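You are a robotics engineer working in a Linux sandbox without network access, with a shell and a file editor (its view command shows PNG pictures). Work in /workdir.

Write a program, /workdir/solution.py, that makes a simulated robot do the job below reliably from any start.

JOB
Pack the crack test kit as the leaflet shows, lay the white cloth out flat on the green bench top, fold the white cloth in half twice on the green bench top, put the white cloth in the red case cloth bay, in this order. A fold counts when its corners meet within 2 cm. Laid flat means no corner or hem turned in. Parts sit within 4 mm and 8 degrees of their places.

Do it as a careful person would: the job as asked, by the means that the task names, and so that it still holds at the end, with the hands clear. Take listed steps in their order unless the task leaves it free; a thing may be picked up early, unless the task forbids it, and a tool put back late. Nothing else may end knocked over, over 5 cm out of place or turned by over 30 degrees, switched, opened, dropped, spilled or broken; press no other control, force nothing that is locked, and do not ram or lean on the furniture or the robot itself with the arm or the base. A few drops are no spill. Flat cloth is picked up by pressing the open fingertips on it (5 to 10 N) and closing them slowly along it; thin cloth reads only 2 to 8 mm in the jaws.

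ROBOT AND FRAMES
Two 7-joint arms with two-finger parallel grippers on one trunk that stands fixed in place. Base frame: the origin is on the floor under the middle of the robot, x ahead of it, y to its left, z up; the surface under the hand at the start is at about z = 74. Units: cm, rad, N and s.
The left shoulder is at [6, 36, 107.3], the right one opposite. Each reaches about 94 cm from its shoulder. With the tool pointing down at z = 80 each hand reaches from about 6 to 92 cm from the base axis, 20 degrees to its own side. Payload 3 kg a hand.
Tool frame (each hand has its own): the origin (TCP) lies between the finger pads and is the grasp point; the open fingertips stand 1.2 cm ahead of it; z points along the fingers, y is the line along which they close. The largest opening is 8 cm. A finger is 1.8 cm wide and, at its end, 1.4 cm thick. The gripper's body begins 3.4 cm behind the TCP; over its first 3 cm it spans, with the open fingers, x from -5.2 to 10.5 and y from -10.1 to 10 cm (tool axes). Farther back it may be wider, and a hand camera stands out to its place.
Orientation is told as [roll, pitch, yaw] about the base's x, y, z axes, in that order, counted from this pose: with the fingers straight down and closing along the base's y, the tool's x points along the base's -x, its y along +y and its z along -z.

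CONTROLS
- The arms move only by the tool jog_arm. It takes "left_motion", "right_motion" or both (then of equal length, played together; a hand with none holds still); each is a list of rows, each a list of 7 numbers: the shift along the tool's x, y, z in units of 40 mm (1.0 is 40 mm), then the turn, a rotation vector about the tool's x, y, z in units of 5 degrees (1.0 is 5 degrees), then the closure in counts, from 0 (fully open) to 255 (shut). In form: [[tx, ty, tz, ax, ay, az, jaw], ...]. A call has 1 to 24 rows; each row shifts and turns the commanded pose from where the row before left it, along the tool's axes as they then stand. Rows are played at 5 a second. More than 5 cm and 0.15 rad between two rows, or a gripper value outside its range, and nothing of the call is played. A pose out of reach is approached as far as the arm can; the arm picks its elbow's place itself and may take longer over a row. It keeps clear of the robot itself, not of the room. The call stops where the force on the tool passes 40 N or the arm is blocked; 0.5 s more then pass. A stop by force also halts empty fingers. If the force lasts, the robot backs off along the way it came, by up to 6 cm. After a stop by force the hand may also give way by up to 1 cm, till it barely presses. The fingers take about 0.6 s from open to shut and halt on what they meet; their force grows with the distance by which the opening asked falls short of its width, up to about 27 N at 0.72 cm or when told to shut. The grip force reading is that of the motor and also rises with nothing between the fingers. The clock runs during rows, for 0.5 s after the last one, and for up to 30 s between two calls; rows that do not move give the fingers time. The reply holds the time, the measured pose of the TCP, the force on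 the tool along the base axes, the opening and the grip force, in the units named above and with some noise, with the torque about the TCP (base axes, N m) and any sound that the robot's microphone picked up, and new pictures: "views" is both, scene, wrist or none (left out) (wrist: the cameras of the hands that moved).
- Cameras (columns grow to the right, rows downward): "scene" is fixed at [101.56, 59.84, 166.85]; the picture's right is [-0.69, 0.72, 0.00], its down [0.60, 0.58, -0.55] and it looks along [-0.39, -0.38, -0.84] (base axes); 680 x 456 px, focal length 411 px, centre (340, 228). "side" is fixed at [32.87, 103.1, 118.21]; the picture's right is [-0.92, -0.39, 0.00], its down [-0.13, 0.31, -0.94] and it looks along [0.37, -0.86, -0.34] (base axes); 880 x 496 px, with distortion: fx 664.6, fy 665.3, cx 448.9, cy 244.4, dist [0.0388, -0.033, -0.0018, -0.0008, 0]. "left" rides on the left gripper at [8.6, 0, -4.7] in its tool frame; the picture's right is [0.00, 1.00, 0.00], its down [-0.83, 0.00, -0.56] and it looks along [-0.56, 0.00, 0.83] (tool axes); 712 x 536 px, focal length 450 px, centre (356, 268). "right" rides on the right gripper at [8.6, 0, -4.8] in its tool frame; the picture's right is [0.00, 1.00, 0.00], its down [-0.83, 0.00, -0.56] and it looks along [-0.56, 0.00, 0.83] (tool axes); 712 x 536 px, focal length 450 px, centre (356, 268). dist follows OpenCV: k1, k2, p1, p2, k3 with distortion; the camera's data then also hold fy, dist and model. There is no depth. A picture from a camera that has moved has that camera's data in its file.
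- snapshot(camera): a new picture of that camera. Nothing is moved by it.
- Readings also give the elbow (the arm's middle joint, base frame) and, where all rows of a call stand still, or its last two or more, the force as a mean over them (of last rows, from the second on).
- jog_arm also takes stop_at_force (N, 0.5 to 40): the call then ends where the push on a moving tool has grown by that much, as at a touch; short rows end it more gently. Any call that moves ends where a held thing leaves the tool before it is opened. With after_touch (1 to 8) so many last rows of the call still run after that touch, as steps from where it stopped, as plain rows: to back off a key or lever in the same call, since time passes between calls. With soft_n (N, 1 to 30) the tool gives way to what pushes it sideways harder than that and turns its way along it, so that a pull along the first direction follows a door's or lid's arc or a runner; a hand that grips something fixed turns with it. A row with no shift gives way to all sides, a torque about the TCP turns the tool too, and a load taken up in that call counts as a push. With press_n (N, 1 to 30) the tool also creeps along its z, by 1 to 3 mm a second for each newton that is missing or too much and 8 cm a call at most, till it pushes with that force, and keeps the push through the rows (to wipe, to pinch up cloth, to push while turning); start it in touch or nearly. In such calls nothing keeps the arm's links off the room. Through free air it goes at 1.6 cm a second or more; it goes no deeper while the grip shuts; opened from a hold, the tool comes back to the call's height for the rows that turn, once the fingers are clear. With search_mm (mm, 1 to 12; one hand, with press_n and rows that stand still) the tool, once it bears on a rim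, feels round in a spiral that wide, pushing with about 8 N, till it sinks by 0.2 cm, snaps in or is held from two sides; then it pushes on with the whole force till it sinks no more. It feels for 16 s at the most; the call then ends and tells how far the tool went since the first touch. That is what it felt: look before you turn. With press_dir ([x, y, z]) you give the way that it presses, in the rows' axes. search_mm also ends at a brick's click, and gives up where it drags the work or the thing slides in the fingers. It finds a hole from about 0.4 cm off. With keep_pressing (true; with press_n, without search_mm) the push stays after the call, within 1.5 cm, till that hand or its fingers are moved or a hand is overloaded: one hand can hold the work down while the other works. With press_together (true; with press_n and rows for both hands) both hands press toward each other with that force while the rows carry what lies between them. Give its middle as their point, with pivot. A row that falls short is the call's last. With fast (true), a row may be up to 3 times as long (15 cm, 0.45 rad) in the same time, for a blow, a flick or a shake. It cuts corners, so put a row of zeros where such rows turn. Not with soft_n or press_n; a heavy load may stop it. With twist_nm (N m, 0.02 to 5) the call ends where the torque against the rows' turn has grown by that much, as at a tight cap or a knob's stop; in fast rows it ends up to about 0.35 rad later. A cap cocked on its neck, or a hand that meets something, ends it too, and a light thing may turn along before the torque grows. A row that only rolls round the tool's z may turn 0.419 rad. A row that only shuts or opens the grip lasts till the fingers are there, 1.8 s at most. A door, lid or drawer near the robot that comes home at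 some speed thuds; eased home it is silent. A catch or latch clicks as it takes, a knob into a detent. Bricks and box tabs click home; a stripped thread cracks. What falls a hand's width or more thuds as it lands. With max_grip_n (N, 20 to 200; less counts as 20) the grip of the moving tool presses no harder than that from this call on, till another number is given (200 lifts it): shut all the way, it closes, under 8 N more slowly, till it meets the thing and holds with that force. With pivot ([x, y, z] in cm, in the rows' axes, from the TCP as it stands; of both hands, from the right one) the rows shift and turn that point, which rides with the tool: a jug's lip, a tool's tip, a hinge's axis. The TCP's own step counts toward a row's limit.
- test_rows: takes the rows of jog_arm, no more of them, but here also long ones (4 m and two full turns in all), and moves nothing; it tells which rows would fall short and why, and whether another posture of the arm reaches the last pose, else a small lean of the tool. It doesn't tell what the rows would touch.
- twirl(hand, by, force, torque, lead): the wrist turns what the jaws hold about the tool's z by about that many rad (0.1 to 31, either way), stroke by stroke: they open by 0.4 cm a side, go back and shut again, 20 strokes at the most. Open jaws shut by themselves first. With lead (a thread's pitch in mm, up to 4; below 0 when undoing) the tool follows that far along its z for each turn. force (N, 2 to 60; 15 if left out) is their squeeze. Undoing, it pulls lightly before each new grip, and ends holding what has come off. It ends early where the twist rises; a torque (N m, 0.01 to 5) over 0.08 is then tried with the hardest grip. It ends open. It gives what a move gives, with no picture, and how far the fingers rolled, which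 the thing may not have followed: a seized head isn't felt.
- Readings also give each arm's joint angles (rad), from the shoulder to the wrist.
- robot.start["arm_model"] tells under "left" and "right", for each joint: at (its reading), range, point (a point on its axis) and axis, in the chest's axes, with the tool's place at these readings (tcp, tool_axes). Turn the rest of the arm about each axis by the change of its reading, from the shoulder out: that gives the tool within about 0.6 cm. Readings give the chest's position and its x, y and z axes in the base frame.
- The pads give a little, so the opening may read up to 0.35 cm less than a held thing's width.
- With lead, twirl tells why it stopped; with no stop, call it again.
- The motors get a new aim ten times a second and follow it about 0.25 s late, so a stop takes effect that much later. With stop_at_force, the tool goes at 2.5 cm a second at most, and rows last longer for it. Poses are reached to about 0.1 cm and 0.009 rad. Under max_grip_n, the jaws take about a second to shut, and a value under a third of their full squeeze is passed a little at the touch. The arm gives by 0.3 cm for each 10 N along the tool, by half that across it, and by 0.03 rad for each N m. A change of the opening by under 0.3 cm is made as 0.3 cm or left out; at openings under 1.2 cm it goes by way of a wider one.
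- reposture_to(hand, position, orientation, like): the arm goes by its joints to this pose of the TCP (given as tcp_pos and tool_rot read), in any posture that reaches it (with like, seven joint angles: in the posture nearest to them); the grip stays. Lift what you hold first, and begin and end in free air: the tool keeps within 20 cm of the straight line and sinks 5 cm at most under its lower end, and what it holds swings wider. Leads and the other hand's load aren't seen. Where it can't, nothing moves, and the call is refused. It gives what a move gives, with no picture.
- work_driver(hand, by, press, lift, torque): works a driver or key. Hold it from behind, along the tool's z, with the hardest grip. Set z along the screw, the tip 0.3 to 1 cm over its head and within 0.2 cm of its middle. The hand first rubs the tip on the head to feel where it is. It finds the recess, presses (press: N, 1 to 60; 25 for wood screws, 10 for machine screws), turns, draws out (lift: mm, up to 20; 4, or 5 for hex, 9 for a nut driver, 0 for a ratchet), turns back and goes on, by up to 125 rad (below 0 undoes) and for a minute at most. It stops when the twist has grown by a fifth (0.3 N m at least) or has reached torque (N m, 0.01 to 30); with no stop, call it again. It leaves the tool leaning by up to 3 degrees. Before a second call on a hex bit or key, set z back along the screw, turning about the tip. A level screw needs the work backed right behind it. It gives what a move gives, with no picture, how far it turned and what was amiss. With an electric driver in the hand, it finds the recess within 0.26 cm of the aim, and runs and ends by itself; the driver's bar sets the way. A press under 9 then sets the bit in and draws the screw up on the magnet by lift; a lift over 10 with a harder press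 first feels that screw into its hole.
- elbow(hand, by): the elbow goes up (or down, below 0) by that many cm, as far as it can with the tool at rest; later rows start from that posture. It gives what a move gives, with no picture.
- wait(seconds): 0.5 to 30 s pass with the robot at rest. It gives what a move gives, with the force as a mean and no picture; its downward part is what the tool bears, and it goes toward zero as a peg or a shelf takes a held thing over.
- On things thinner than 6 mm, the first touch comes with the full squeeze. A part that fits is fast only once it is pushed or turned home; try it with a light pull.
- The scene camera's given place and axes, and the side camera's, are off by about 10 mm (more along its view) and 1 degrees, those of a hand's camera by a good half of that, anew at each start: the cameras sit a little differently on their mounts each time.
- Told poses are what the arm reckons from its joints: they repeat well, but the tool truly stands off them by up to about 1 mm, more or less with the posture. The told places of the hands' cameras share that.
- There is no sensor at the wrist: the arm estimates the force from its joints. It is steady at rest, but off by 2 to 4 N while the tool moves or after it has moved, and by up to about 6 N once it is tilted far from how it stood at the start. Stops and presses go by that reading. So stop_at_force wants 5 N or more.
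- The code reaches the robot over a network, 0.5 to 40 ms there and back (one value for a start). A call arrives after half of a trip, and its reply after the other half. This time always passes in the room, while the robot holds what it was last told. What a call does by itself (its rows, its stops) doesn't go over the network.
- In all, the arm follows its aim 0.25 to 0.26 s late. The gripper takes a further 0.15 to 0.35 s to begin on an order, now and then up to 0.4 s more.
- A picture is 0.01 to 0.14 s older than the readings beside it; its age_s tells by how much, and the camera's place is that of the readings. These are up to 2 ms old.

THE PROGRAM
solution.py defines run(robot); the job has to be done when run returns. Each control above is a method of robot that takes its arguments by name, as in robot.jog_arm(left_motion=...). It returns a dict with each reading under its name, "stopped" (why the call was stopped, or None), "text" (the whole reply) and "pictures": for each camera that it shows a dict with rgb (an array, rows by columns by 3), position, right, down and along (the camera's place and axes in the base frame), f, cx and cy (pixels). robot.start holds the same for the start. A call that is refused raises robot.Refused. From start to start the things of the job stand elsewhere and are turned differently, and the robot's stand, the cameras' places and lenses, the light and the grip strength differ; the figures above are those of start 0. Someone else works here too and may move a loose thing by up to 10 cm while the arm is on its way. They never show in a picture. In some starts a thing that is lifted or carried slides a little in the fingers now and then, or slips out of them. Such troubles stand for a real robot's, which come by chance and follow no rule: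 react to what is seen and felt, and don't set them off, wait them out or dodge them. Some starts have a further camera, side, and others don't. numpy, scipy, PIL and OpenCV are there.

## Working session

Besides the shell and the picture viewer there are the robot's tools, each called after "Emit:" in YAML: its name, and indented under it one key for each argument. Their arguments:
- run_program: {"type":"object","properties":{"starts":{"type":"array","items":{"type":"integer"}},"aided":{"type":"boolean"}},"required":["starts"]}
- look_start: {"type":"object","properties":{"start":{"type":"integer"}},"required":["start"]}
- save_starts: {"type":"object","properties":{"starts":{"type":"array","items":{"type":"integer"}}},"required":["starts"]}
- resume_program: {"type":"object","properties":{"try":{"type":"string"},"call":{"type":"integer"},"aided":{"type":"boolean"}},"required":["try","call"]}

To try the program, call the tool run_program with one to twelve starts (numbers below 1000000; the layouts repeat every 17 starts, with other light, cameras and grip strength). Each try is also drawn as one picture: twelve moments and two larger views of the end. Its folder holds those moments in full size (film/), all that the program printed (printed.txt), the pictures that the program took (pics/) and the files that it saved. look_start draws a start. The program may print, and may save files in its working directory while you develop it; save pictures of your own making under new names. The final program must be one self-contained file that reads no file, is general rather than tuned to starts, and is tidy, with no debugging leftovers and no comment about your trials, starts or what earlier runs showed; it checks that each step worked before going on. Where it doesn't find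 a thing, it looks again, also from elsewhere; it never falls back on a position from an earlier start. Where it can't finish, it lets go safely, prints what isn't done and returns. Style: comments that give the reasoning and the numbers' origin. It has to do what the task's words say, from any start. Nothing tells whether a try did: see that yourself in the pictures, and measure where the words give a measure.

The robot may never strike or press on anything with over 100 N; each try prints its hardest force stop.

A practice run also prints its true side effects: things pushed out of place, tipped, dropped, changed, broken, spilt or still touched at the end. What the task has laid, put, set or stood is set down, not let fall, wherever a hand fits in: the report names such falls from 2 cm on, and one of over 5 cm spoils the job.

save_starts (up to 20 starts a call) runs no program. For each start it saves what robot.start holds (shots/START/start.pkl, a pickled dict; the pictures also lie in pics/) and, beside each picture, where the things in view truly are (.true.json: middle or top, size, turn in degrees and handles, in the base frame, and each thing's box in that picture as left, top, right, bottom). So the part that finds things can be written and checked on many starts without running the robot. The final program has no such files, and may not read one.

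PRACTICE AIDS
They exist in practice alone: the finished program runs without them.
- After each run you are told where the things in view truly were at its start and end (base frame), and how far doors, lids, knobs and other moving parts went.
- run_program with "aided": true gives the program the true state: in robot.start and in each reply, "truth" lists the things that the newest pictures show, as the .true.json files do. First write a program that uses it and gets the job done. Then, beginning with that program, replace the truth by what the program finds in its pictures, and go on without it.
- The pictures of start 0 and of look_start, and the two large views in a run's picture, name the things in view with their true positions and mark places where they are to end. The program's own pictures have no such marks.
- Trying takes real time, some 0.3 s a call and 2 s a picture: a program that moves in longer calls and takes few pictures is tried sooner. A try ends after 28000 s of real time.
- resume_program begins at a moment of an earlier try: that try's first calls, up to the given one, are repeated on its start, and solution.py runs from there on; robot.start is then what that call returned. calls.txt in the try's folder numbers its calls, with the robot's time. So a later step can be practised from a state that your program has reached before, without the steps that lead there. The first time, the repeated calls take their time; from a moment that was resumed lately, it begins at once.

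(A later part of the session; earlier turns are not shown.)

View /workdir/view/a.png

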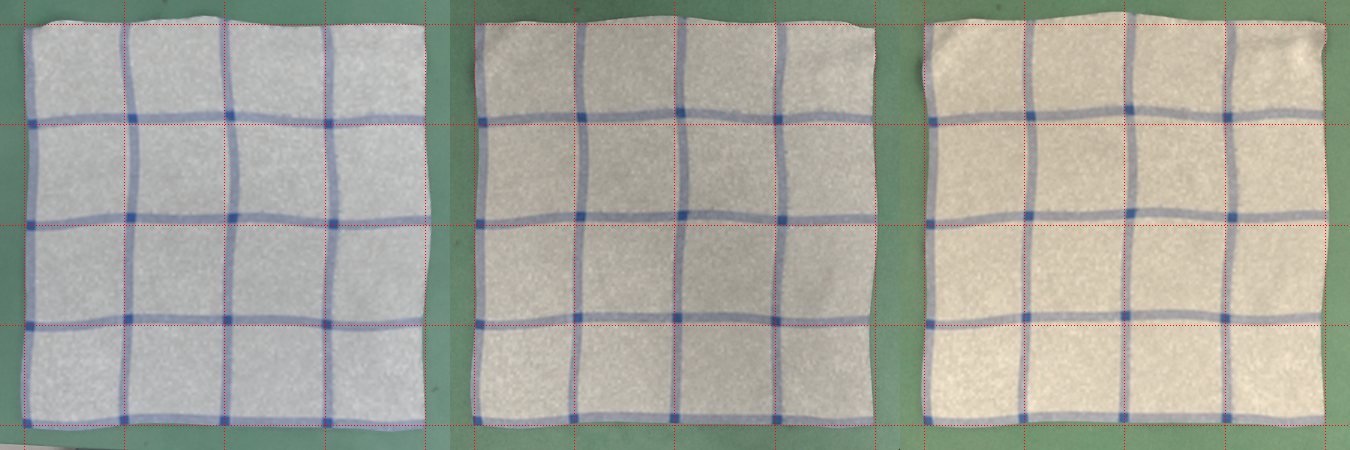

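```bash
cd /workdir; ls; wc -l dev/*.py; cat dev/m8_cloth.py
```

```text
dev
pics
runs
shots
solution.py
start0
tools
view
    45 dev/base.py
    23 dev/e_fold1.py
    33 dev/e_lay.py
    27 dev/e_mid.py
    38 dev/e_wipe.py
    27 dev/e_xfold.py
    47 dev/geom.py
    12 dev/logs.py
   171 dev/m1_motion.py
   112 dev/m2_room.py
   169 dev/m3_vision.py
   324 dev/m4_things.py
   152 dev/m5_place.py
   323 dev/m6_pack.py
   127 dev/m7_sheet.py
   506 dev/m8_cloth.py
    21 dev/o1.py
    16 dev/o2.py
    29 dev/o3.py
    43 dev/o4.py
    31 dev/o5.py
    25 dev/o6.py
    47 dev/off.py
    35 dev/offcal.py
    32 dev/t1.py
    13 dev/t2.py
    57 dev/t_log.py
    32 dev/t_pack.py
    98 dev/t_pack2.py
    92 dev/t_util.py
    15 dev/test_plan.py
    15 dev/x1.py
    46 dev/x_util.py
  2783 total


# ---------------------------------------------------------------- handling the cloth

class Mishap(Exception):
    """The cloth has got away, or an arm was stopped while it held it."""


TOUCH_Z = BENCH_Z + FINGERTIP + 0.3
HOVER_Z = 88.0
# Where the right hand's camera looks for the cloth, from the case's middle.
CLOTH_VIEWS = [(4, -58), (4, -80), (4, -36), (22, -58)]


def see_cloth(w, hand="right", near=None, distance=50):
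    """Looks where the cloth should be, then from other headings and places till all of it is seen."""
    low, high = (w.near_edge + 0.4, w.case.middle[1] - 98.5), (w.near_edge + 60.5, w.case.middle[1] + 10)
    views, places = [], [w.case.xy(offset) for offset in CLOTH_VIEWS]
    xy = places.pop(0) if near is None else near
    for yaw in (0.0, 0.7, -0.7, 0.0, 0.7, -0.7):
        views.append(w.look_at(hand, xy, distance, yaw))
        sheet = Sheet(views, low, high, BENCH_Z + 0.3, [w.case.footprint] + w.leaflet[:1])
        if sheet.whole:
            return sheet
        hand, distance, xy = "right", 50, sheet.middle if sheet.found or not places else places.pop(0)
    raise Unfinished("the cloth is not to be seen")


def leaned(pose, toward):
    """The pose with the fingers swung toward a level vector, by its length in rad."""
    axes = Rotation.from_rotvec(np.cross(at(toward, 0), UP)).as_matrix() @ pose.axes
    roll, pitch, yaw = Rotation.from_matrix(axes @ TOOL_DOWN).as_euler("xyz")
    return pose.but(yaw=pose.yaw + wrap(yaw - pose.yaw), tilt=-pitch, roll=roll)


def within_reach(hand, pose):
    """The pose with the fingers swung outward where the arm is too short, and inward where it is too close."""
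    outward = unit(pose.p[:2] - SHOULDER[hand][:2])
    options = [leaned(pose, outward * lean) for lean in sorted(np.arange(-0.7, 0.46, 0.05), key=abs)]
    return options[np.argmax(np.minimum(Postures(hand, options).elbow_spare, 0.5))]


def level_reach(hand, pose):
    """The same by tilting as far as that will do, so that both fingertips stay equally high."""
    options = [pose.but(tilt=pose.tilt + tilt) for tilt in np.arange(0, 0.46, 0.05)]
    return within_reach(hand, options[np.argmax(np.minimum(Postures(hand, options).elbow_spare, 0.7))])


def facing(middle, z, span, angle=0.0, lean=0.0, splay=0.0, turns=(0.0, 0.0), reach=within_reach):
    """Both hands shut, span apart and facing each other, the fingers closing along the heading angle.
    They lean toward that heading, are splayed so that the wrists stand apart, and turned each by its own."""
    poses = {}
    for hand, side, turn in zip(HANDS, (1, -1), turns):
        pose = Pose(at(middle + side * span / 2 * left_of(heading(angle)), z), angle - side * math.pi / 2 + turn, splay, gap=0.0)
        poses[hand] = reach(hand, leaned(pose, lean * heading(angle)))
    return poses


def opened(poses, gap):
    return {hand: pose.but(gap=gap) for hand, pose in poses.items()}


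def shifted(poses, by):
    return {hand: pose.moved(np.array(by)) for hand, pose in poses.items()}


def paths(stations):
    return {hand: [poses[hand] for poses in stations] for hand in stations[0]}


def carry(w, stations, step, **options):
    """Takes the hands that hold the cloth through these poses."""
    stopped = w.arms.play(paths(stations), step=step, **options)
    if (stopped and "stop_at_force" not in options) or min(map(w.arms.width, stations[0])) < 0.05:
        raise Mishap(stopped)
    return stopped


def close_up(w, view, xy, z=BENCH_Z + 0.2):
    """The cloth within 7 cm of xy."""
    return Sheet([view], np.maximum(xy - 7, (w.near_edge + 0.3, -999)), xy + 7, z)


def hover(w, sheet, poses):
    """Brings the hands over these poses. Returns what each sees of the cloth under it, or None where
    one was stopped or the cloth has been moved since it was seen."""
    for hand in HANDS:
        if hand not in poses or w.arms.twist(hand) > 1.0:
            w.park(hand)
    for hand in reversed(HANDS):
        if hand in poses and w.travel(hand, poses[hand].at_height(HOVER_Z)):
            return None
    seen, spots = {}, sheet.inner_spots(1.0)
    for hand, pose in poses.items():
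        view, near = w.look(hand), spots[np.linalg.norm(spots - pose.p[:2], axis=1) < 18]
        if view.read(view.project(np.c_[near, np.full(len(near), BENCH_Z + 0.3)]), "bench").sum() > 12:
            return None
        seen[hand] = close_up(w, view, pose.p[:2])
    return seen


def press(w, poses, force):
    """Sets the fingertips on the cloth. The push takes about 2 s to build up; before that the pads slide."""
    arms = w.arms
    if arms.play({hand: [pose.moved(UP * 2.4)] for hand, pose in poses.items()}):
        return False
    arms.play({hand: [pose.moved(UP * 0.6)] for hand, pose in poses.items()}, step=0.7)
    return not arms.play({hand: [arms.aim[hand]] * 13 for hand in poses}, press_n=force)


def withdraw(w, hands):
    w.arms.play({hand: [w.arms.aim[hand].at_height(max(w.arms.aim[hand].p[2], HOVER_Z))] for hand in hands})


def slide(w, sheet, hand, pose, shift, turn):
    """Slides the cloth under the fingertips. It grips itself better than the bench, so its layers keep together."""
    if hover(w, sheet, {hand: pose}) and press(w, {hand: pose}, 6):
        start = w.arms.aim[hand]
        w.arms.move(hand, start.but(p=start.p + at(shift, 0), yaw=start.yaw + turn), step=1.0, turn=0.1, press_n=6)
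    withdraw(w, [hand])


def unpinch(w, poses, shift=np.zeros(3)):
    """Sets pinched cloth down and opens the fingers while they press on it, which draws the pleat flat."""
    arms = w.arms
    arms.play({hand: [pose.moved(UP * 0.2).but(gap=0.0)] for hand, pose in poses.items()}, step=0.7)
    start = {hand: arms.aim[hand] for hand in poses}
    arms.play({hand: [start[hand].moved(share * shift).but(gap=share * pose.gap) for share in (0, 0, 0, 0, 0, 0, 0.4, 0.6, 0.8, 1, 1, 1)]
               for hand, pose in poses.items()}, press_n=6)
    withdraw(w, poses)


def pinch(w, poses, force):
    """Pinches up the cloth, with one hand or both. Returns the hands that missed it; if any did, it is left lying."""
    arms = w.arms
    if not press(w, poses, force):
        withdraw(w, poses)
        return list(poses)
    last = [1.4] if VAR["two stage"] else [0.0, 0.0]
    for _ in range(3):
        # A pleat that buckles between the pads reads as a thing that left them, which ends the call.
        gaps = list(np.arange(max(arms.aim[hand].gap for hand in poses) - 0.5, 1.7, -1.0)) + last
        stopped = arms.play({hand: [arms.aim[hand].but(gap=min(gap, arms.aim[hand].gap)) for gap in gaps] for hand in poses}, press_n=force)
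        if not stopped or "40 N" in stopped:
            break
        for hand in poses:
            arms.aim[hand] = arms.aim[hand].but(gap=arms.width(hand))
    if VAR["two stage"]:
        arms.play({hand: [arms.aim[hand].moved(UP * (0.2 + 0.035 * force)).but(gap=gap) for gap in (arms.aim[hand].gap, 0.0, 0.0)] for hand in poses})
    arms.play({hand: [arms.aim[hand].at_height(TOUCH_Z + 2.3).but(gap=0.0)] for hand in poses}, step=1.0)
    missed = [hand for hand in poses if arms.width(hand) < 0.08]
    if missed:
        unpinch(w, poses)
    return missed


def drop_over_bench(w):
    """After a mishap: what still hangs in a hand is brought over the bench and laid down drawn out."""
    arms, middle = w.arms, np.array([w.near_edge + 12, w.case.middle[1] - 50])
    holding = [hand for hand in HANDS if arms.width(hand) > 0.05 and arms.aim[hand].gap == 0]
    for hand in HANDS:
        if hand not in holding:
            arms.set_gap(hand, 8.0)
            w.park(hand)
    if len(holding) == 2:
        span = np.linalg.norm(arms.aim["left"].p - arms.aim["right"].p)
        stations = [facing(middle, 114, span), facing(middle + [22, 0], TOUCH_Z + 2, span)]
    else:
        stations = [{hand: within_reach(hand, arms.aim[hand].but(p=at(xy, z), tilt=0.0, roll=0.0)) for hand in holding}
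                    for xy, z in ((arms.aim[holding[0]].p, 114), (middle, 120), (middle + [22, 8], TOUCH_Z + 2))] if holding else []
    if holding:
        arms.play(paths(stations), step=2.0)
        arms.play({hand: [arms.aim[hand].but(gap=8.0)] for hand in holding})
        withdraw(w, holding)


# ---------------------------------------------------------------- laying it flat

def corner_pinch(corner, partner, diagonal):
    """The pinch on a corner, facing the other corner. It closes along the diagonal or along the side hem;
    a corner that will not buckle one way does so the other. The outer pad stands on the very corner."""
    shared, side = sorted(corner.legs, key=lambda leg: -leg @ (partner.xy - corner.xy))
    inward = unit(side + shared) if diagonal else side
    across = left_of(inward) * np.sign(left_of(inward) @ shared)
    return Pose(at(corner.xy + (2.8 * inward if diagonal else 2.4 * inward + 1.1 * across), TOUCH_Z), bearing_of(across), gap=3.0)


def usable(w, hand, poses, spare, room):
    postures = Postures(hand, poses)
    return (postures.spare > spare) & (postures.clearance(w.obstacles()) > room)


def slid(xy, centre, shift, turn):
    return centre + shift + (xy - centre) @ turn_z(turn)[:2, :2].T


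def plan_pinches(w, sheet, pair, diagonal):
    """The least slide of the cloth after which the hands can pinch this pair of corners, left and right.
    Returns (cost, shift, turn, the pinches as the cloth now lies), or None."""
    line = bearing_of(pair[0].xy - pair[1].xy) - math.pi / 2
    pinches = {hand: corner_pinch(corner, partner, diagonal[hand]) for hand, corner, partner in zip(HANDS, pair, pair[::-1])}
    spots, moves = sheet.inner_spots(0.3)[::5], []
    for turn in np.arange(-4, 5) * 0.35:
        # Hands on a line more than 0.9 rad from the shoulders' line would cross the arms.
        if abs(wrap(line + turn)) < 0.9:
            shifts = lattice(np.arange(-30, 31, 2.0), np.arange(-36, 45, 2.0))
            places = slid(spots, sheet.middle, shifts[:, None], turn)
            on_bench = (places[..., 0] > w.near_edge) & (places[..., 0] < w.near_edge + 61) & (places[..., 1] > w.case.middle[1] - 99)
            places = np.concatenate([places, np.full(places.shape[:2] + (1,), BENCH_Z)], -1)
            free = np.min([column.distance(places).min(1) for column in [w.case.footprint] + w.leaflet[:1]], axis=0) > 2
            moves += [(np.linalg.norm(shift) + 30 * abs(turn), shift, turn) for shift, fine in zip(shifts, free & (on_bench.mean(1) > 0.9))
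                      if fine or not (turn or shift.any())]
    moves.sort(key=lambda move: move[0])
    for first in range(0, len(moves), 200):
        some = moves[first:first + 200]
        # A slide aims well inside the limits, since it is not exact.
        slack, fine = np.array([1.5 * (cost > 0) for cost, _, _ in some]), True
        for hand, side in zip(HANDS, (1, -1)):
            pose = pinches[hand]
            poses = [pose.but(p=at(slid(pose.p[:2], sheet.middle, shift, turn), TOUCH_Z), yaw=wrap(pose.yaw + turn + side * math.pi / 2) - side * math.pi / 2)
                     for _, shift, turn in some]
            fine &= usable(w, hand, poses, 0.5 + slack, 0.5 + slack * 0.5) & (np.array([q.p[0] for q in poses]) > w.near_edge + 3 + slack)
        if fine.any():
            return (*some[fine.argmax()], pinches)
    return None


def plan_lift(w, sheet, shunned, diagonal):
    """Chooses two corners that seem to share a hem; those near the shunned spots have been tried in vain."""
    corners, pairs = sheet.corners()[:6], []
    for a in corners:
        for b in corners:
            line = b.xy - a.xy
            astray = sum(1 - max(leg @ unit(line) * way for leg in corner.legs) for corner, way in ((a, 1), (b, -1)))
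            if 14 < np.linalg.norm(line) < CLOTH_SIDE + 1.5 and line[1] < 0.5 * np.linalg.norm(line):
                vain = sum(np.linalg.norm(corner.xy - xy) < 3 for corner in (a, b) for xy in shunned)
                pairs.append((a.doubt + b.doubt + 2 * astray + 0.3 * vain, (a, b)))
    best = None
    for doubt, pair in sorted(pairs, key=lambda option: option[0]):
        if best and doubt > best[0]:
            break
        plan = plan_pinches(w, sheet, pair, diagonal)
        if plan and (not best or doubt + 0.02 * plan[0] < best[0]):
            best = (doubt + 0.02 * plan[0], *plan[1:])
    if not best:
        raise Unfinished("no two corners of the cloth can be got at")
    return best[1:]


def slide_whole(w, sheet, shift, turn):
    """Slides the cloth by a spot on its leading side, so that it is pulled rather than pushed."""
    spots = sheet.inner_spots(2.0)
    lead = sheet.middle + 10 * unit(shift) / (1 + 5 * abs(turn))
    spots, options = spots[np.argsort(np.linalg.norm(spots - lead, axis=1))[:60]], []
    for hand in HANDS:
        starts = [Pose(at(xy, TOUCH_Z), yaw, gap=7.0) for xy in spots for yaw in np.arange(-1.8, 1.81, 0.3)]
        ends = [q.but(p=at(slid(q.p[:2], sheet.middle, shift, turn), TOUCH_Z), yaw=q.yaw + turn) for q in starts]
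        tips = np.array([[q.p[:2] + side * 4.2 * left_of(heading(q.yaw)) for side in (-1, 1)] for q in starts])
        fine = (sheet.read(sheet.depth, tips).min(1) > 1.5) & usable(w, hand, starts, 0.5, 0.5) & usable(w, hand, ends, 0.5, 0.5)
        options += [(np.linalg.norm(a.p[:2] - lead) + 2 * (hand == "left"), hand, a, b)
                    for a, b, ok in zip(starts, ends, fine) if ok and b.p[0] > w.near_edge + 6]
    if not options:
        raise Unfinished("no hand can slide the cloth")
    _, hand, start, end = min(options, key=lambda option: option[0])
    slide(w, sheet, hand, start, (end.p - start.p)[:2], turn)


def laying_line(w, turns):
    """The y along which the cloth is laid: as far left as case and leaflet allow, for the left arm's reach."""
    ys = w.case.middle[1] + np.arange(-43, -56, -1.0)
    room = [Postures("left", [facing(np.array([w.near_edge + x, y]), TOUCH_Z, 35, turns=turns, reach=level_reach)["left"]
                              for x in (25, 31, 38)]).clearance(w.obstacles()).min() for y in ys]
    return ys[np.argmax(np.minimum(room, 1.4))]


def spread(w, diagonal):
    """Hangs the cloth by the two corners in front of the bench, draws the hem taut, and wipes the cloth
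    over the bench's edge. A hem that touched down on the top first would stay tucked under."""
    turns = (diagonal["left"] * math.pi / 4, -diagonal["right"] * math.pi / 4)
    arms, edge, y = w.arms, w.near_edge, laying_line(w, turns)
    left, right = (arms.aim[hand].p[:2] for hand in HANDS)
    apart = np.linalg.norm(left - right)
    span = np.clip(apart, 29, 32)

    def held(x, z, span, **options):
        return facing(np.array([edge + x, y]), z, span, turns=turns, **options)

    half_way = ((left + right) / 2 + [edge + 14, y]) / 2
    carry(w, [facing(half_way, 100, (span + apart) / 2, (bearing_of(left - right) - math.pi / 2) / 3, turns=turns),
              held(14, 114, span), held(-3.2, 114, span)], 3.0)
    for _ in range(2):
        if span < 32.3:
            carry(w, [held(-3.2, 114, CLOTH_SIDE - 1.5)], 0.4, stop_at_force=6)
            span = arms.aim["left"].p[1] - arms.aim["right"].p[1]
    span -= 0.7
    # The tips that stick out under the fingers would roll under if they touched while still moving on.
    last = opened(held(38, TOUCH_Z, span, reach=level_reach), 3.6)
    carry(w, [held(x, z, span) for x, z in ((-3.2, 114), (-3.2, 105), (11.5, 103), (24.5, 90))] + [opened(shifted(last, (-2, 0, 3.5)), 0.0)], 2.0)
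    unpinch(w, shifted(last, (-2.4, 0, 0)), np.array([2.4, 0, 0]))
    return np.array([edge + 22, y])


def is_flat(sheet):
    short, _, blunt = sheet.misfit(0.0, CLOTH_SIDE, CLOTH_SIDE)
    return sheet.area > 0.965 * CLOTH_SIDE ** 2 and short < 1.2 and blunt < 1.2


def lay_flat(w):
    """Returns the cloth as seen lying flat."""
    near, shunned, diagonal = None, [], {"left": True, "right": False}
    for _ in range(12):
        sheet = see_cloth(w, near=near)
        if is_flat(sheet):
            return sheet
        shift, turn, pinches = plan_lift(w, sheet, shunned, diagonal)
        near = sheet.middle + shift
        if turn or shift.any():
            slide_whole(w, sheet, shift, turn)
            continue
        pinches = {hand: pose.but(yaw=wrap(pose.yaw + side * math.pi / 2) - side * math.pi / 2) for (hand, pose), side in zip(pinches.items(), (1, -1))}
        if hover(w, sheet, pinches):
            missed = pinch(w, pinches, 7)
            for hand in missed:
                shunned.append(pinches[hand].p[:2])
                diagonal[hand] = not diagonal[hand]
            if not missed:
                near, shunned = spread(w, diagonal), []
    raise Unfinished("the cloth does not lie flat")


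# ---------------------------------------------------------------- folding

def pinch_middle_line(w, sheet):
    """Pinches both ends of the flat cloth's middle line. Returns whether both hands hold it."""
    corners, angle = sheet.quad(0.0)
    near_left, near_right, far_right, far_left = corners
    ahead, inward = heading(angle), -left_of(heading(angle))
    spots = {"left": (near_left + far_left) / 2 + 1.6 * inward, "right": (near_right + far_right) / 2 - 1.6 * inward}
    poses = {hand: level_reach(hand, Pose(at(spots[hand], TOUCH_Z), angle - side * math.pi / 2, gap=VAR["gap1"])) for hand, side in zip(HANDS, (1, -1))}
    seen = hover(w, sheet, poses)
    if not seen:
        return False
    # A stripe begins at the middle line, on the side away from the blue hem, and marks it better than the outline does.
    near, far = (sheet.read(sheet.blue, np.linspace(a, b, 40)[4:-4] + way * STRIPE / 2 * ahead).mean()
                 for a, b, way in ((near_left, near_right, 1), (far_left, far_right, -1)))
    for hand, side in zip(HANDS, (1, -1)):
        error = seen[hand].stripe(spots[hand] + 0.4 * side * inward, ahead) + math.copysign(STRIPE / 2, far - near)
        poses[hand] = poses[hand].moved(at(error * ahead, 0))
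    return not pinch(w, poses, 12)


def fold_to_strip(w, sheet):
    """The cloth is lifted by its middle line, so that the halves hang with their corners together, and wiped
    over the bench's edge. Returns the strip as seen, its crease on the far side."""
    arms, edge, y = w.arms, w.near_edge, w.case.middle[1] - 45
    for _ in range(4):
        if pinch_middle_line(w, sheet):
            break
        sheet = see_cloth(w, near=sheet.middle)
        if not is_flat(sheet):
            raise Mishap("the cloth no longer lies flat")
    else:
        raise Mishap("the first fold was not pinched")
    left, right = (arms.aim[hand].p[:2] for hand in HANDS)
    span = np.linalg.norm(left - right)
    # Fingers that point back let the cloth trail without a kink, and keep the wrists off the shoulders.
    end = min(28.0, 70.0 - edge)
    way = [facing(np.array([edge + x, y]), z, span, lean=-0.4)
           for x, z in ((-1.7, 95), (-1.7, 83), (3.8, 77.5), (18, 76.9), (end, 76.9), (end + 3, 77.2), (end + 5, 79.4))]
    carry(w, [facing((left + right) / 2, 95, span, bearing_of(left - right) - math.pi / 2), way[0]], 2.0)
    carry(w, way[1:5], 1.5)
    # The pinched ridge is let go and pushed over by the rear fingers.
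    arms.play(paths([opened(poses, 2.6) for poses in (way[4], way[4], way[5], way[6])]), step=0.8)
    withdraw(w, HANDS)
    return see_cloth(w, near=np.array([edge + 20, y]), distance=42)


# In the second fold the hands stand 1.7 cm inside the strip's sides, splayed so that the wrists clear each other.
INSET = 1.7
SPAN = CLOTH_SIDE / 2 - 2 * INSET
SPLAY = 0.2


def over_strip(corner, angle, ahead, z, lean=0.0):
    """Both hands over the strip that runs from this near right corner toward the heading angle."""
    middle = corner + ahead * heading(angle) + CLOTH_SIDE / 4 * left_of(heading(angle))
    return facing(middle, z, SPAN, angle, lean, SPLAY, reach=level_reach)


def folding_margin(w, corner, angle):
    """The least margin, in cm, for folding the strip that lies there: the arms' reach and room, and the bench's edge."""
    stations = paths([over_strip(corner, angle, ahead, z) for ahead, z in ((34, TOUCH_Z), (20, 86), (-3, 77))])
    margins = [corner[0] - CLOTH_SIDE / 2 * max(math.sin(angle), 0) - w.near_edge]
    for hand, poses in stations.items():
        postures = Postures(hand, poses)
        margins += [*postures.spare[:2], postures.elbow_spare[2] - 1, *postures.clearance(w.obstacles())]
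    return min(margins) - 3 * (max(poses[0].tilt for poses in stations.values()) - SPLAY)


def folding_place(w):
    """Where the strip's near right corner is to lie, and its heading. Where the left arm is too short for
    a strip that points straight ahead, it points to the left."""
    options = [(np.array([w.near_edge + x, w.case.middle[1] - y]), angle) for angle in (0.0, 0.25, 0.5)
               for x in np.arange(2 + 18 * angle, 17, 2.0) for y in np.arange(47, 56, 2.0) + 28 * angle]
    return max(options, key=lambda option: min(folding_margin(w, *option), 2.2) - option[1])


def pinch_far_end(w, sheet, angle):
    """Pinches both layers of the strip's far end. So near a free end the lower one buckles along.
    Returns whether both hands hold it."""
    ahead, right = heading(angle), -left_of(heading(angle))
    far_right, (depth, gap) = sheet.quad(angle)[0][2], VAR["end"][:2]
    poses = opened(over_strip(far_right, angle, -depth, TOUCH_Z), gap)
    seen = hover(w, sheet, poses)
    if not seen:
        return False
    sideways = seen["right"].edge(far_right - depth * ahead, right)
    for hand, pose in poses.items():
        poses[hand] = pose.moved(at(seen[hand].edge(pose.p[:2] + depth * ahead + (hand == "left") * right, ahead) * ahead + sideways * right, 0))
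    return not pinch(w, poses, 10)


def fold_to_square(w, sheet):
    """The strip is turned to point away from the robot, and its far end is brought over to the near one.
    Returns the square as seen, the second crease on the far side and the first on the left."""
    arms, (place, wanted), angle = w.arms, folding_place(w), -math.pi / 2
    for _ in range(6):
        corners, angle = sheet.quad(angle)
        middle = corners.mean(0)
        if abs(angle - wanted) > 0.12 or np.linalg.norm(corners[1] - place) > 3 or folding_margin(w, corners[1], angle) < min(0.3, folding_margin(w, place, wanted) - 0.7):
            goal = place + turn_z(wanted)[:2, :2] @ (CLOTH_SIDE / 2, np.linalg.norm(corners[0] + corners[3] - corners[1] - corners[2]) / 4)
            slide(w, sheet, "right", Pose(at(middle, TOUCH_Z), angle + math.pi / 2), goal - middle, wanted - angle)
            middle, angle = goal, wanted
        elif pinch_far_end(w, sheet, angle):
            break
        sheet = see_cloth(w, near=middle, distance=44)
    else:
        raise Mishap("the second fold was not pinched")
    # Pinching and lifting draw the strip on by about 2.3 cm, so the near end is looked for anew from above it.
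    corner = corners[1] + 2.3 * heading(angle)
    carry(w, [over_strip(corner, angle, ahead, z) for ahead, z in ((28, 83), (22, 86), (15, 85), (8.5, 82))], 1.8)
    ahead, left = heading(angle), left_of(heading(angle))
    seen = {hand: close_up(w, w.look(hand), corner + across * left) for hand, across in zip(HANDS, (14, 2))}
    ends = {hand: -seen[hand].edge(corner + across * left, -ahead) for hand, across in zip(HANDS, (14, 2))}
    corner = corner + ends["right"] * ahead
    corner = corner - seen["right"].edge(corner + 1.5 * ahead, -left) * left
    angle += np.clip((ends["right"] - ends["left"]) / 12, -0.05, 0.05)
    note("near end", corner, angle, ends)
    # The upper corners are laid 0.3 cm inward, since the way into the bay draws the top layer outward.
    corner, landing = corner + 0.3 * left, VAR["end"][2]
    carry(w, [over_strip(corner, angle, landing + back, z, 0.5) for back, z in ((4, 80.5), (2.4, 78.5), (0, 77.7))], 1.3)
    # The pinched end stays turned back, but springs up as the fingers part. They get behind it and comb
    # it over, 0.6 cm above the layers; the left hand passes higher, over the bulge of the first crease.
    arms.play({hand: [arms.aim[hand].but(gap=2.6)] * 2 for hand in HANDS})
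    comb = [opened(over_strip(corner, angle, landing + back, z, lean), 8.0) for back, z, lean in ((0.4, 78, 0.25), (0.4, 76.7, 0), (-10, 76.7, 0))]
    for poses in comb[1:]:
        poses["left"] = poses["left"].moved(UP * 0.8)
    arms.play(paths(comb), step=0.8)
    withdraw(w, HANDS)
    return see_cloth(w, near=corner + CLOTH_SIDE / 4 * (ahead + left), distance=36)


# ---------------------------------------------------------------- into the bay

def see_in_bay(w):
    views = [w.look_at("left", w.case.xy(Case.BAY), 36, yaw) for yaw in (0.0, -0.8)]
    return Sheet(views, w.case.middle - [21, 24], w.case.middle + [7.5, 21], Case.FLOOR + 0.7)


def put_in_bay(w, sheet):
    """Hanging from one point the square would fall into pleats. So it is turned with its second crease
    toward the case, taken by that crease and drawn low over the case's right wall."""
    arms, case, off = w.arms, w.case, VAR["off"]
    slant = max(off / 9.25 * 0.8, 0.08)
    way = [(-4.3 + off + (y - 11.6) * slant - 1.8 * min(1, (11.6 - y) / 14) * (off < 1), y, z) for y, z in ((-28, 78), (-20, 85), (-9, 85), (-2, 81.5), (5, 79), (11.6, 77.3))]
    before, ahead, angle = case.xy((max(way[0][0] - off, -11.5), -38)), case.yaw + math.pi / 2, 0.0
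    for gap, inside in VAR["wall"] * 2:
        corners, angle = sheet.quad(angle)
        middle = corners.mean(0)
        if np.linalg.norm(middle - before) > 3 or abs(angle - ahead) > 0.15:
            slide(w, sheet, "right", Pose(at(middle, TOUCH_Z + 0.3), angle), before - middle, ahead - angle)
            sheet, angle = see_cloth(w, "left", before, 36), ahead
            note_cloth("turned")
            corners, angle = sheet.quad(angle)
        # One finger stands on the bench as a wall; the other rolls the crease against it.
        crease = (corners[2] + corners[3]) / 2 - off * left_of(heading(angle))
        grasp = {"left": Pose(at(crease + (gap / 2 - inside) * heading(angle), TOUCH_Z + 0.3), angle - math.pi / 2, gap=gap)}
        if hover(w, sheet, grasp) and not pinch(w, grasp, 10):
            break
        sheet = see_cloth(w, "left", before, 36)
    else:
        raise Mishap("the crease was not pinched")
    carry(w, [{"left": Pose(at(case.xy((x, y)), z), case.yaw, gap=0.0)} for x, y, z in way], 1.2)
    arms.set_gap("left", 2.6)
    withdraw(w, ["left"])
    bay = case.xy(Case.BAY)
    for _ in range(3):
        sheet = see_in_bay(w)
        if not sheet.found:
            break
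        if (np.abs((sheet.outline - bay) @ turn_z(case.yaw)[:2, :2]) < Case.BAY_HALF).all():
            return sheet
        note_cloth("dropped")
        corners, angle = sheet.quad(ahead)
        slide(w, sheet, "left", Pose(at(corners.mean(0), TOUCH_Z + 0.6), angle - math.pi / 2), bay - corners.mean(0), ahead - angle)
    raise Unfinished("the cloth does not lie within the bay")
```

```bash
cd /workdir; cat dev/m1_motion.py dev/m2_room.py
```

```text
import math
from dataclasses import dataclass, replace

import cv2
import numpy as np
from scipy import ndimage
from scipy.optimize import least_squares
from scipy.spatial.transform import Rotation

BENCH_Z = 74.0
HANDS = ("left", "right")
OTHER = {"left": "right", "right": "left"}
SHOULDER = {"left": np.array([6.0, 36.0, 107.3]), "right": np.array([6.0, -36.0, 107.3])}
TOOL_DOWN = np.diag([-1.0, 1.0, -1.0])
UP = np.array([0.0, 0.0, 1.0])
FINGERTIP = 1.2


class Unfinished(Exception):
    """A step cannot be completed."""


def unit(v):
    v = np.asarray(v, float)
    return v / np.maximum(np.linalg.norm(v, axis=-1, keepdims=True), 1e-9)


def heading(angle):
    return np.array([math.cos(angle), math.sin(angle)])


def wrap(angle, period=2 * math.pi):
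    return (angle + period / 2) % period - period / 2


def at(xy, z):
    return np.array([xy[0], xy[1], z], float)


def turn_z(angle):
    c, s = math.cos(angle), math.sin(angle)
    return np.array([[c, -s, 0.0], [s, c, 0.0], [0.0, 0.0, 1.0]])


@dataclass(frozen=True)
class Pose:
    """A tool pose: place of the TCP, heading, forward tilt of the fingers, sideways roll, opening."""
    p: np.ndarray
    yaw: float = 0.0
    tilt: float = 0.0
    roll: float = 0.0
    gap: float = 8.0

    @property
    def axes(self):
        angles = np.stack(np.broadcast_arrays(self.roll, -self.tilt, self.yaw), -1)
        return Rotation.from_euler("xyz", angles).as_matrix() @ TOOL_DOWN

    def but(self, **changes):
        return replace(self, **changes)

    def moved(self, by):
        return replace(self, p=self.p + by)

    def at_height(self, z):
        return replace(self, p=at(self.p, z))

    def toward(self, other, share):
        return Pose(*(a + (b - a) * share for a, b in zip(
            (self.p, self.yaw, self.tilt, self.roll, self.gap),
            (other.p, other.yaw, other.tilt, other.roll, other.gap))))


class Arms:
    def __init__(self, robot):
        self.robot = robot
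        self.reply = robot.start
        self.aim = {}
        for hand in HANDS:
            self.aim[hand] = Pose(np.zeros(3))
            gap = 0.0 if self.reply[hand + "_grip_force"] > 5 else min(8.0, self.width(hand) + 0.02)
            self.aim[hand] = self.measured(hand).but(gap=gap)

    def width(self, hand):
        return self.reply[hand + "_width"]

    def force(self, hand):
        return np.array(self.reply.get(hand + "_mean force", self.reply[hand + "_wrist_force"]), float)

    def measured(self, hand):
        roll, pitch, yaw = self.reply[hand + "_tool_rot"]
        aim = self.aim[hand]
        return Pose(np.array(self.reply[hand + "_tcp_pos"], float), aim.yaw + wrap(yaw - aim.yaw), -pitch, roll, aim.gap)

    def _steps(self, paths, step, turn):
        now = {hand: self.aim[hand] for hand in paths}
        steps = []
        for goals in zip(*paths.values()):
            goals = dict(zip(paths, goals))
            count = 1
            for hand, goal in goals.items():
                a = now[hand]
                angle = math.hypot(abs(goal.yaw - a.yaw) + abs(goal.roll - a.roll), goal.tilt - a.tilt)
                count = max(count, math.ceil(np.linalg.norm(goal.p - a.p) / step - 1e-6), math.ceil(angle / turn))
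            steps += [{hand: now[hand].toward(goals[hand], i / count) for hand in goals} for i in range(1, count + 1)]
            now = goals
        return steps

    def _rows(self, hand, steps):
        rows, before = [], self.aim[hand]
        for poses in steps:
            pose, axes = poses[hand], before.axes
            turn = Rotation.from_matrix(axes.T @ pose.axes).as_rotvec(degrees=True)
            closure = min(255.0, max(0.0, 255 * (1 - pose.gap / 8)))
            rows.append([float(v) for v in (*(axes.T @ (pose.p - before.p) / 4), *(turn / 5), closure)])
            before = pose
        return rows

    def _follow(self, hand, now):
        """Where the arm fell short or crept, later rows count from where it is. Errors under 0.25 cm
        and 0.013 rad are only the joints' friction, and the command itself is still the aim."""
        aim = self.aim[hand]
        if np.linalg.norm(aim.p - now.p) > 0.25:
            aim = aim.but(p=now.p)
        if Rotation.from_matrix(aim.axes.T @ now.axes).magnitude() > 0.013:
            aim = now.but(p=aim.p)
        self.aim[hand] = aim

    def play(self, paths, step=4.0, turn=0.13, **options):
        """Moves the hands through their lists of poses, in step. Returns why it stopped, or None."""
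        steps = self._steps(paths, step, turn)
        for first in range(0, len(steps), 24):
            chunk = steps[first:first + 24]
            lines = {hand: [self.aim[hand]] + [poses[hand] for poses in chunk] for hand in paths}
            self.reply = self.robot.jog_arm(**{hand + "_motion": self._rows(hand, chunk) for hand in paths}, **options)
            stopped = self.reply["stopped"]
            if "press_n" not in options and any(np.linalg.norm(self.measured(hand).p - line[-1].p) > 2.0 for hand, line in lines.items()):
                stopped = stopped or "the arm fell short"
            for hand, line in lines.items():
                self.aim[hand] = line[-1]
                now = self.measured(hand)
                if stopped:
                    fine = [a.toward(b, s) for a, b in zip(line, line[1:]) for s in np.linspace(0, 1, 11)]
                    self.aim[hand] = min(fine, key=lambda q: np.linalg.norm(q.p - now.p) + 5 * abs(q.yaw - now.yaw) + 5 * abs(q.tilt - now.tilt))
                self._follow(hand, now)
            if stopped:
                return stopped
        return None

    def would_reach(self, paths):
        steps = self._steps(paths, 400.0, 10.0)
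        return "fall short" not in self.robot.test_rows(**{hand + "_motion": self._rows(hand, steps) for hand in paths})["text"]

    def twist(self, hand):
        """The upper arm's roll: 0 with the elbow up. The arm lets it drift to keep other joints off their ends."""
        return abs(self.reply[hand + "_joint angles"][2])

    def reposture(self, hand, pose, like):
        try:
            self.reply = self.robot.reposture_to(hand=hand, position=pose.p.tolist(), orientation=[pose.roll, -pose.tilt, pose.yaw], like=like)
        except self.robot.Refused:
            return
        self.aim[hand] = pose.but(gap=self.aim[hand].gap)
        self._follow(hand, self.measured(hand))

    def move(self, hand, *poses, **options):
        return self.play({hand: list(poses)}, **options)

    def set_gap(self, hand, gap, **options):
        self.aim[hand] = self.aim[hand].but(gap=gap)
        return self.move(hand, self.aim[hand], **options)


# ---------------------------------------------------------------- reach and clearance

@dataclass(frozen=True)
class Column:
    """An obstacle that stands on the bench: a box with rounded corners, up to the height top."""
    middle: np.ndarray
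    top: float
    half: tuple = (0.0, 0.0)
    radius: float = 0.0
    yaw: float = 0.0

    def distance(self, points):
        local = np.abs((points[..., :2] - self.middle) @ turn_z(self.yaw)[:2, :2]) - self.half
        beside = np.linalg.norm(np.maximum(local, 0), axis=-1) + np.minimum(local.max(-1), 0) - self.radius
        above = points[..., 2] - self.top
        return np.hypot(np.maximum(beside, 0), np.maximum(above, 0)) + np.minimum(np.maximum(beside, above), 0)


def lattice(*axes):
    return np.stack(np.meshgrid(*axes, indexing="ij"), -1).reshape(-1, len(axes))


# The rigid part of the hand in the tool frame: body, connector, camera with its bracket.
HAND_POINTS = np.vstack([lattice([-1.7, 1.7], np.linspace(-10.3, 10.3, 11), [-3.4]),
                         lattice([-2.4, 2.4], np.linspace(-10.3, 10.3, 11), [-5.5, -9.5]),
                         lattice([-3.2, 3.2], np.linspace(-10.0, 10.0, 7), [-13.0]),
                         lattice([-5.2, -3.6], [-1.5, 0.0, 1.5], [-4.0, -6.3, -8.6]),
                         lattice([7.4, 9.2, 11.1], [-2.1, 0.0, 2.1], [-4.7, -6.7, -8.8]),
                         lattice([4.8], [-2.0, 2.0], [-7.0])])


def finger_points(gap):
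    section = np.array([[0.0, 1.2], [1.4, 1.2], [1.4, -0.3], [2.0, -1.5], [2.6, -2.7]])
    return np.array([[x, side * (gap / 2 + y), z] for x in (-0.9, 0.9) for side in (-1, 1) for y, z in section])


def dot(a, b):
    return (a * b).sum(-1)


class Postures:
    """How an arm stands, elbow up, for each of a list of tool poses (link lengths from arm_model)."""

    def __init__(self, hand, poses):
        p, yaw, tilt, roll = (np.array(v) for v in zip(*((q.p, q.yaw, q.tilt, q.roll) for q in poses)))
        self.p, self.axes, self.gap = p, Pose(p, yaw, tilt, roll).axes, max(q.gap for q in poses)
        fingers = self.axes[..., 2]
        flange = p - 20.7 * fingers
        wrist = flange + 8.8 * unit(SHOULDER[hand] - flange)
        for _ in range(3):
            span = np.linalg.norm(wrist - SHOULDER[hand], axis=-1)
            line = unit(wrist - SHOULDER[hand])
            left = unit(np.cross(UP, line))
            # Upper arm (32.7) and forearm (39.3) form a triangle; the forearm's axis is 0.21 rad steeper.
            drop = np.arccos(np.clip((39.3 ** 2 + span ** 2 - 32.7 ** 2) / (78.6 * span), -1, 1))[:, None] + 0.21
            forearm = np.cos(drop) * line - np.sin(drop) * np.cross(line, left)
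            hinge = np.cross(forearm, fingers)
            # The wrist's hinge is square to forearm and fingers. It stays level when they are in line.
            level = np.abs(dot(fingers, left)) < 0.15
            across = unit(np.where(level[:, None], left - dot(left, fingers)[:, None] * fingers, hinge))
            wrist = flange - 8.8 * np.cross(fingers, across)
        twist = yaw + wrap(np.arctan2(-dot(across, self.axes[..., 0]), dot(across, self.axes[..., 1])) - yaw)
        twist *= 1 if hand == "left" else -1
        bend = np.arctan2(dot(hinge, across), dot(forearm, fingers))
        # Margins in cm (a rad counts 10): elbow stretched or folded, the last joint's ends, wrist bent
        # too far either way, and a hinge that stands on end.
        self.elbow_spare = np.minimum(71.3 - span, span - 27.0)
        self.spare = np.min([self.elbow_spare, 10 * (1.9 - twist), 10 * (twist + 3.45), 10 * (2.25 - bend),
                             10 * (bend - np.where(level, -0.3, 0.3)), 10 * dot(across, left) - 2], axis=0)
        # Balls that cover the wrist, its housing (13 cm to the arm's left) and the forearm.
        back, side, self.radii = np.array([(0, 0, 5.6), (0, 4, 5.3), (0, 8.5, 5.0), (7, 8, 4.2), (14, 7, 4.0),
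                                           (20, 3, 5.5), (27, 0, 6.0)]).T
        self.balls = wrist[:, None] - back[:, None] * forearm[:, None] + side[:, None] * across[:, None]

    def clearance(self, columns, load=None):
        """The least distance of the arm, and of a load's points (tool frame), from the obstacles.
        These are solid down to the bench, so a clear pose can also be reached straight from above."""
        local = np.vstack([HAND_POINTS, finger_points(self.gap)] + ([] if load is None else [load]))
        points = np.concatenate([self.p[:, None] + local @ self.axes.transpose(0, 2, 1), self.balls], 1)
        radii = np.r_[np.zeros(len(local)), self.radii]
        over_bench = points[:, :len(HAND_POINTS), 2].min(1) - BENCH_Z
        return np.min([over_bench] + [(column.distance(points) - radii).min(1) for column in columns], axis=0)


def between(a, b):
    count = math.ceil(max(np.linalg.norm(b.p - a.p) / 2.0, abs(b.yaw - a.yaw) / 0.2, abs(b.tilt - a.tilt) / 0.2, 1))
    return [a.toward(b, i / count) for i in range(count + 1)]


def route(hand, start, goal, columns, load=None, margin=1.5):
    """Up, across and down: the lowest way that clears everything by the margin."""
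    options = []
    for z in np.arange(min(start.p[2], goal.p[2]), max(start.p[2], goal.p[2], 120.0) + 1, 1.5):
        ends = [q.at_height(max(z, q.p[2])) for q in (start, goal)]
        options.append((Postures(hand, between(*ends)).clearance(columns, load).min(), ends))
        if options[-1][0] >= margin:
            break
    return max(options, key=lambda option: option[0])[1] + [goal]


CAMERA_PLACE = np.array([8.6, 0.0, -4.75])
CAMERA_AXIS = np.array([-0.556, 0.0, 0.831])
CAMERA_SLANT = 0.59


def looking(hand, xy, distance, yaw):
    """The pose from which the hand's camera sees xy in its middle, as steeply as the arm allows."""
    poses = [Pose(np.zeros(3), yaw, slant - CAMERA_SLANT) for slant in sorted(np.arange(-0.4, 0.91, 0.05), key=abs)]
    poses = [q.but(p=at(xy, BENCH_Z) - q.axes @ (CAMERA_PLACE + distance * CAMERA_AXIS)) for q in poses]
    return poses[np.argmax(np.minimum(Postures(hand, poses).spare, 1.0))]
```

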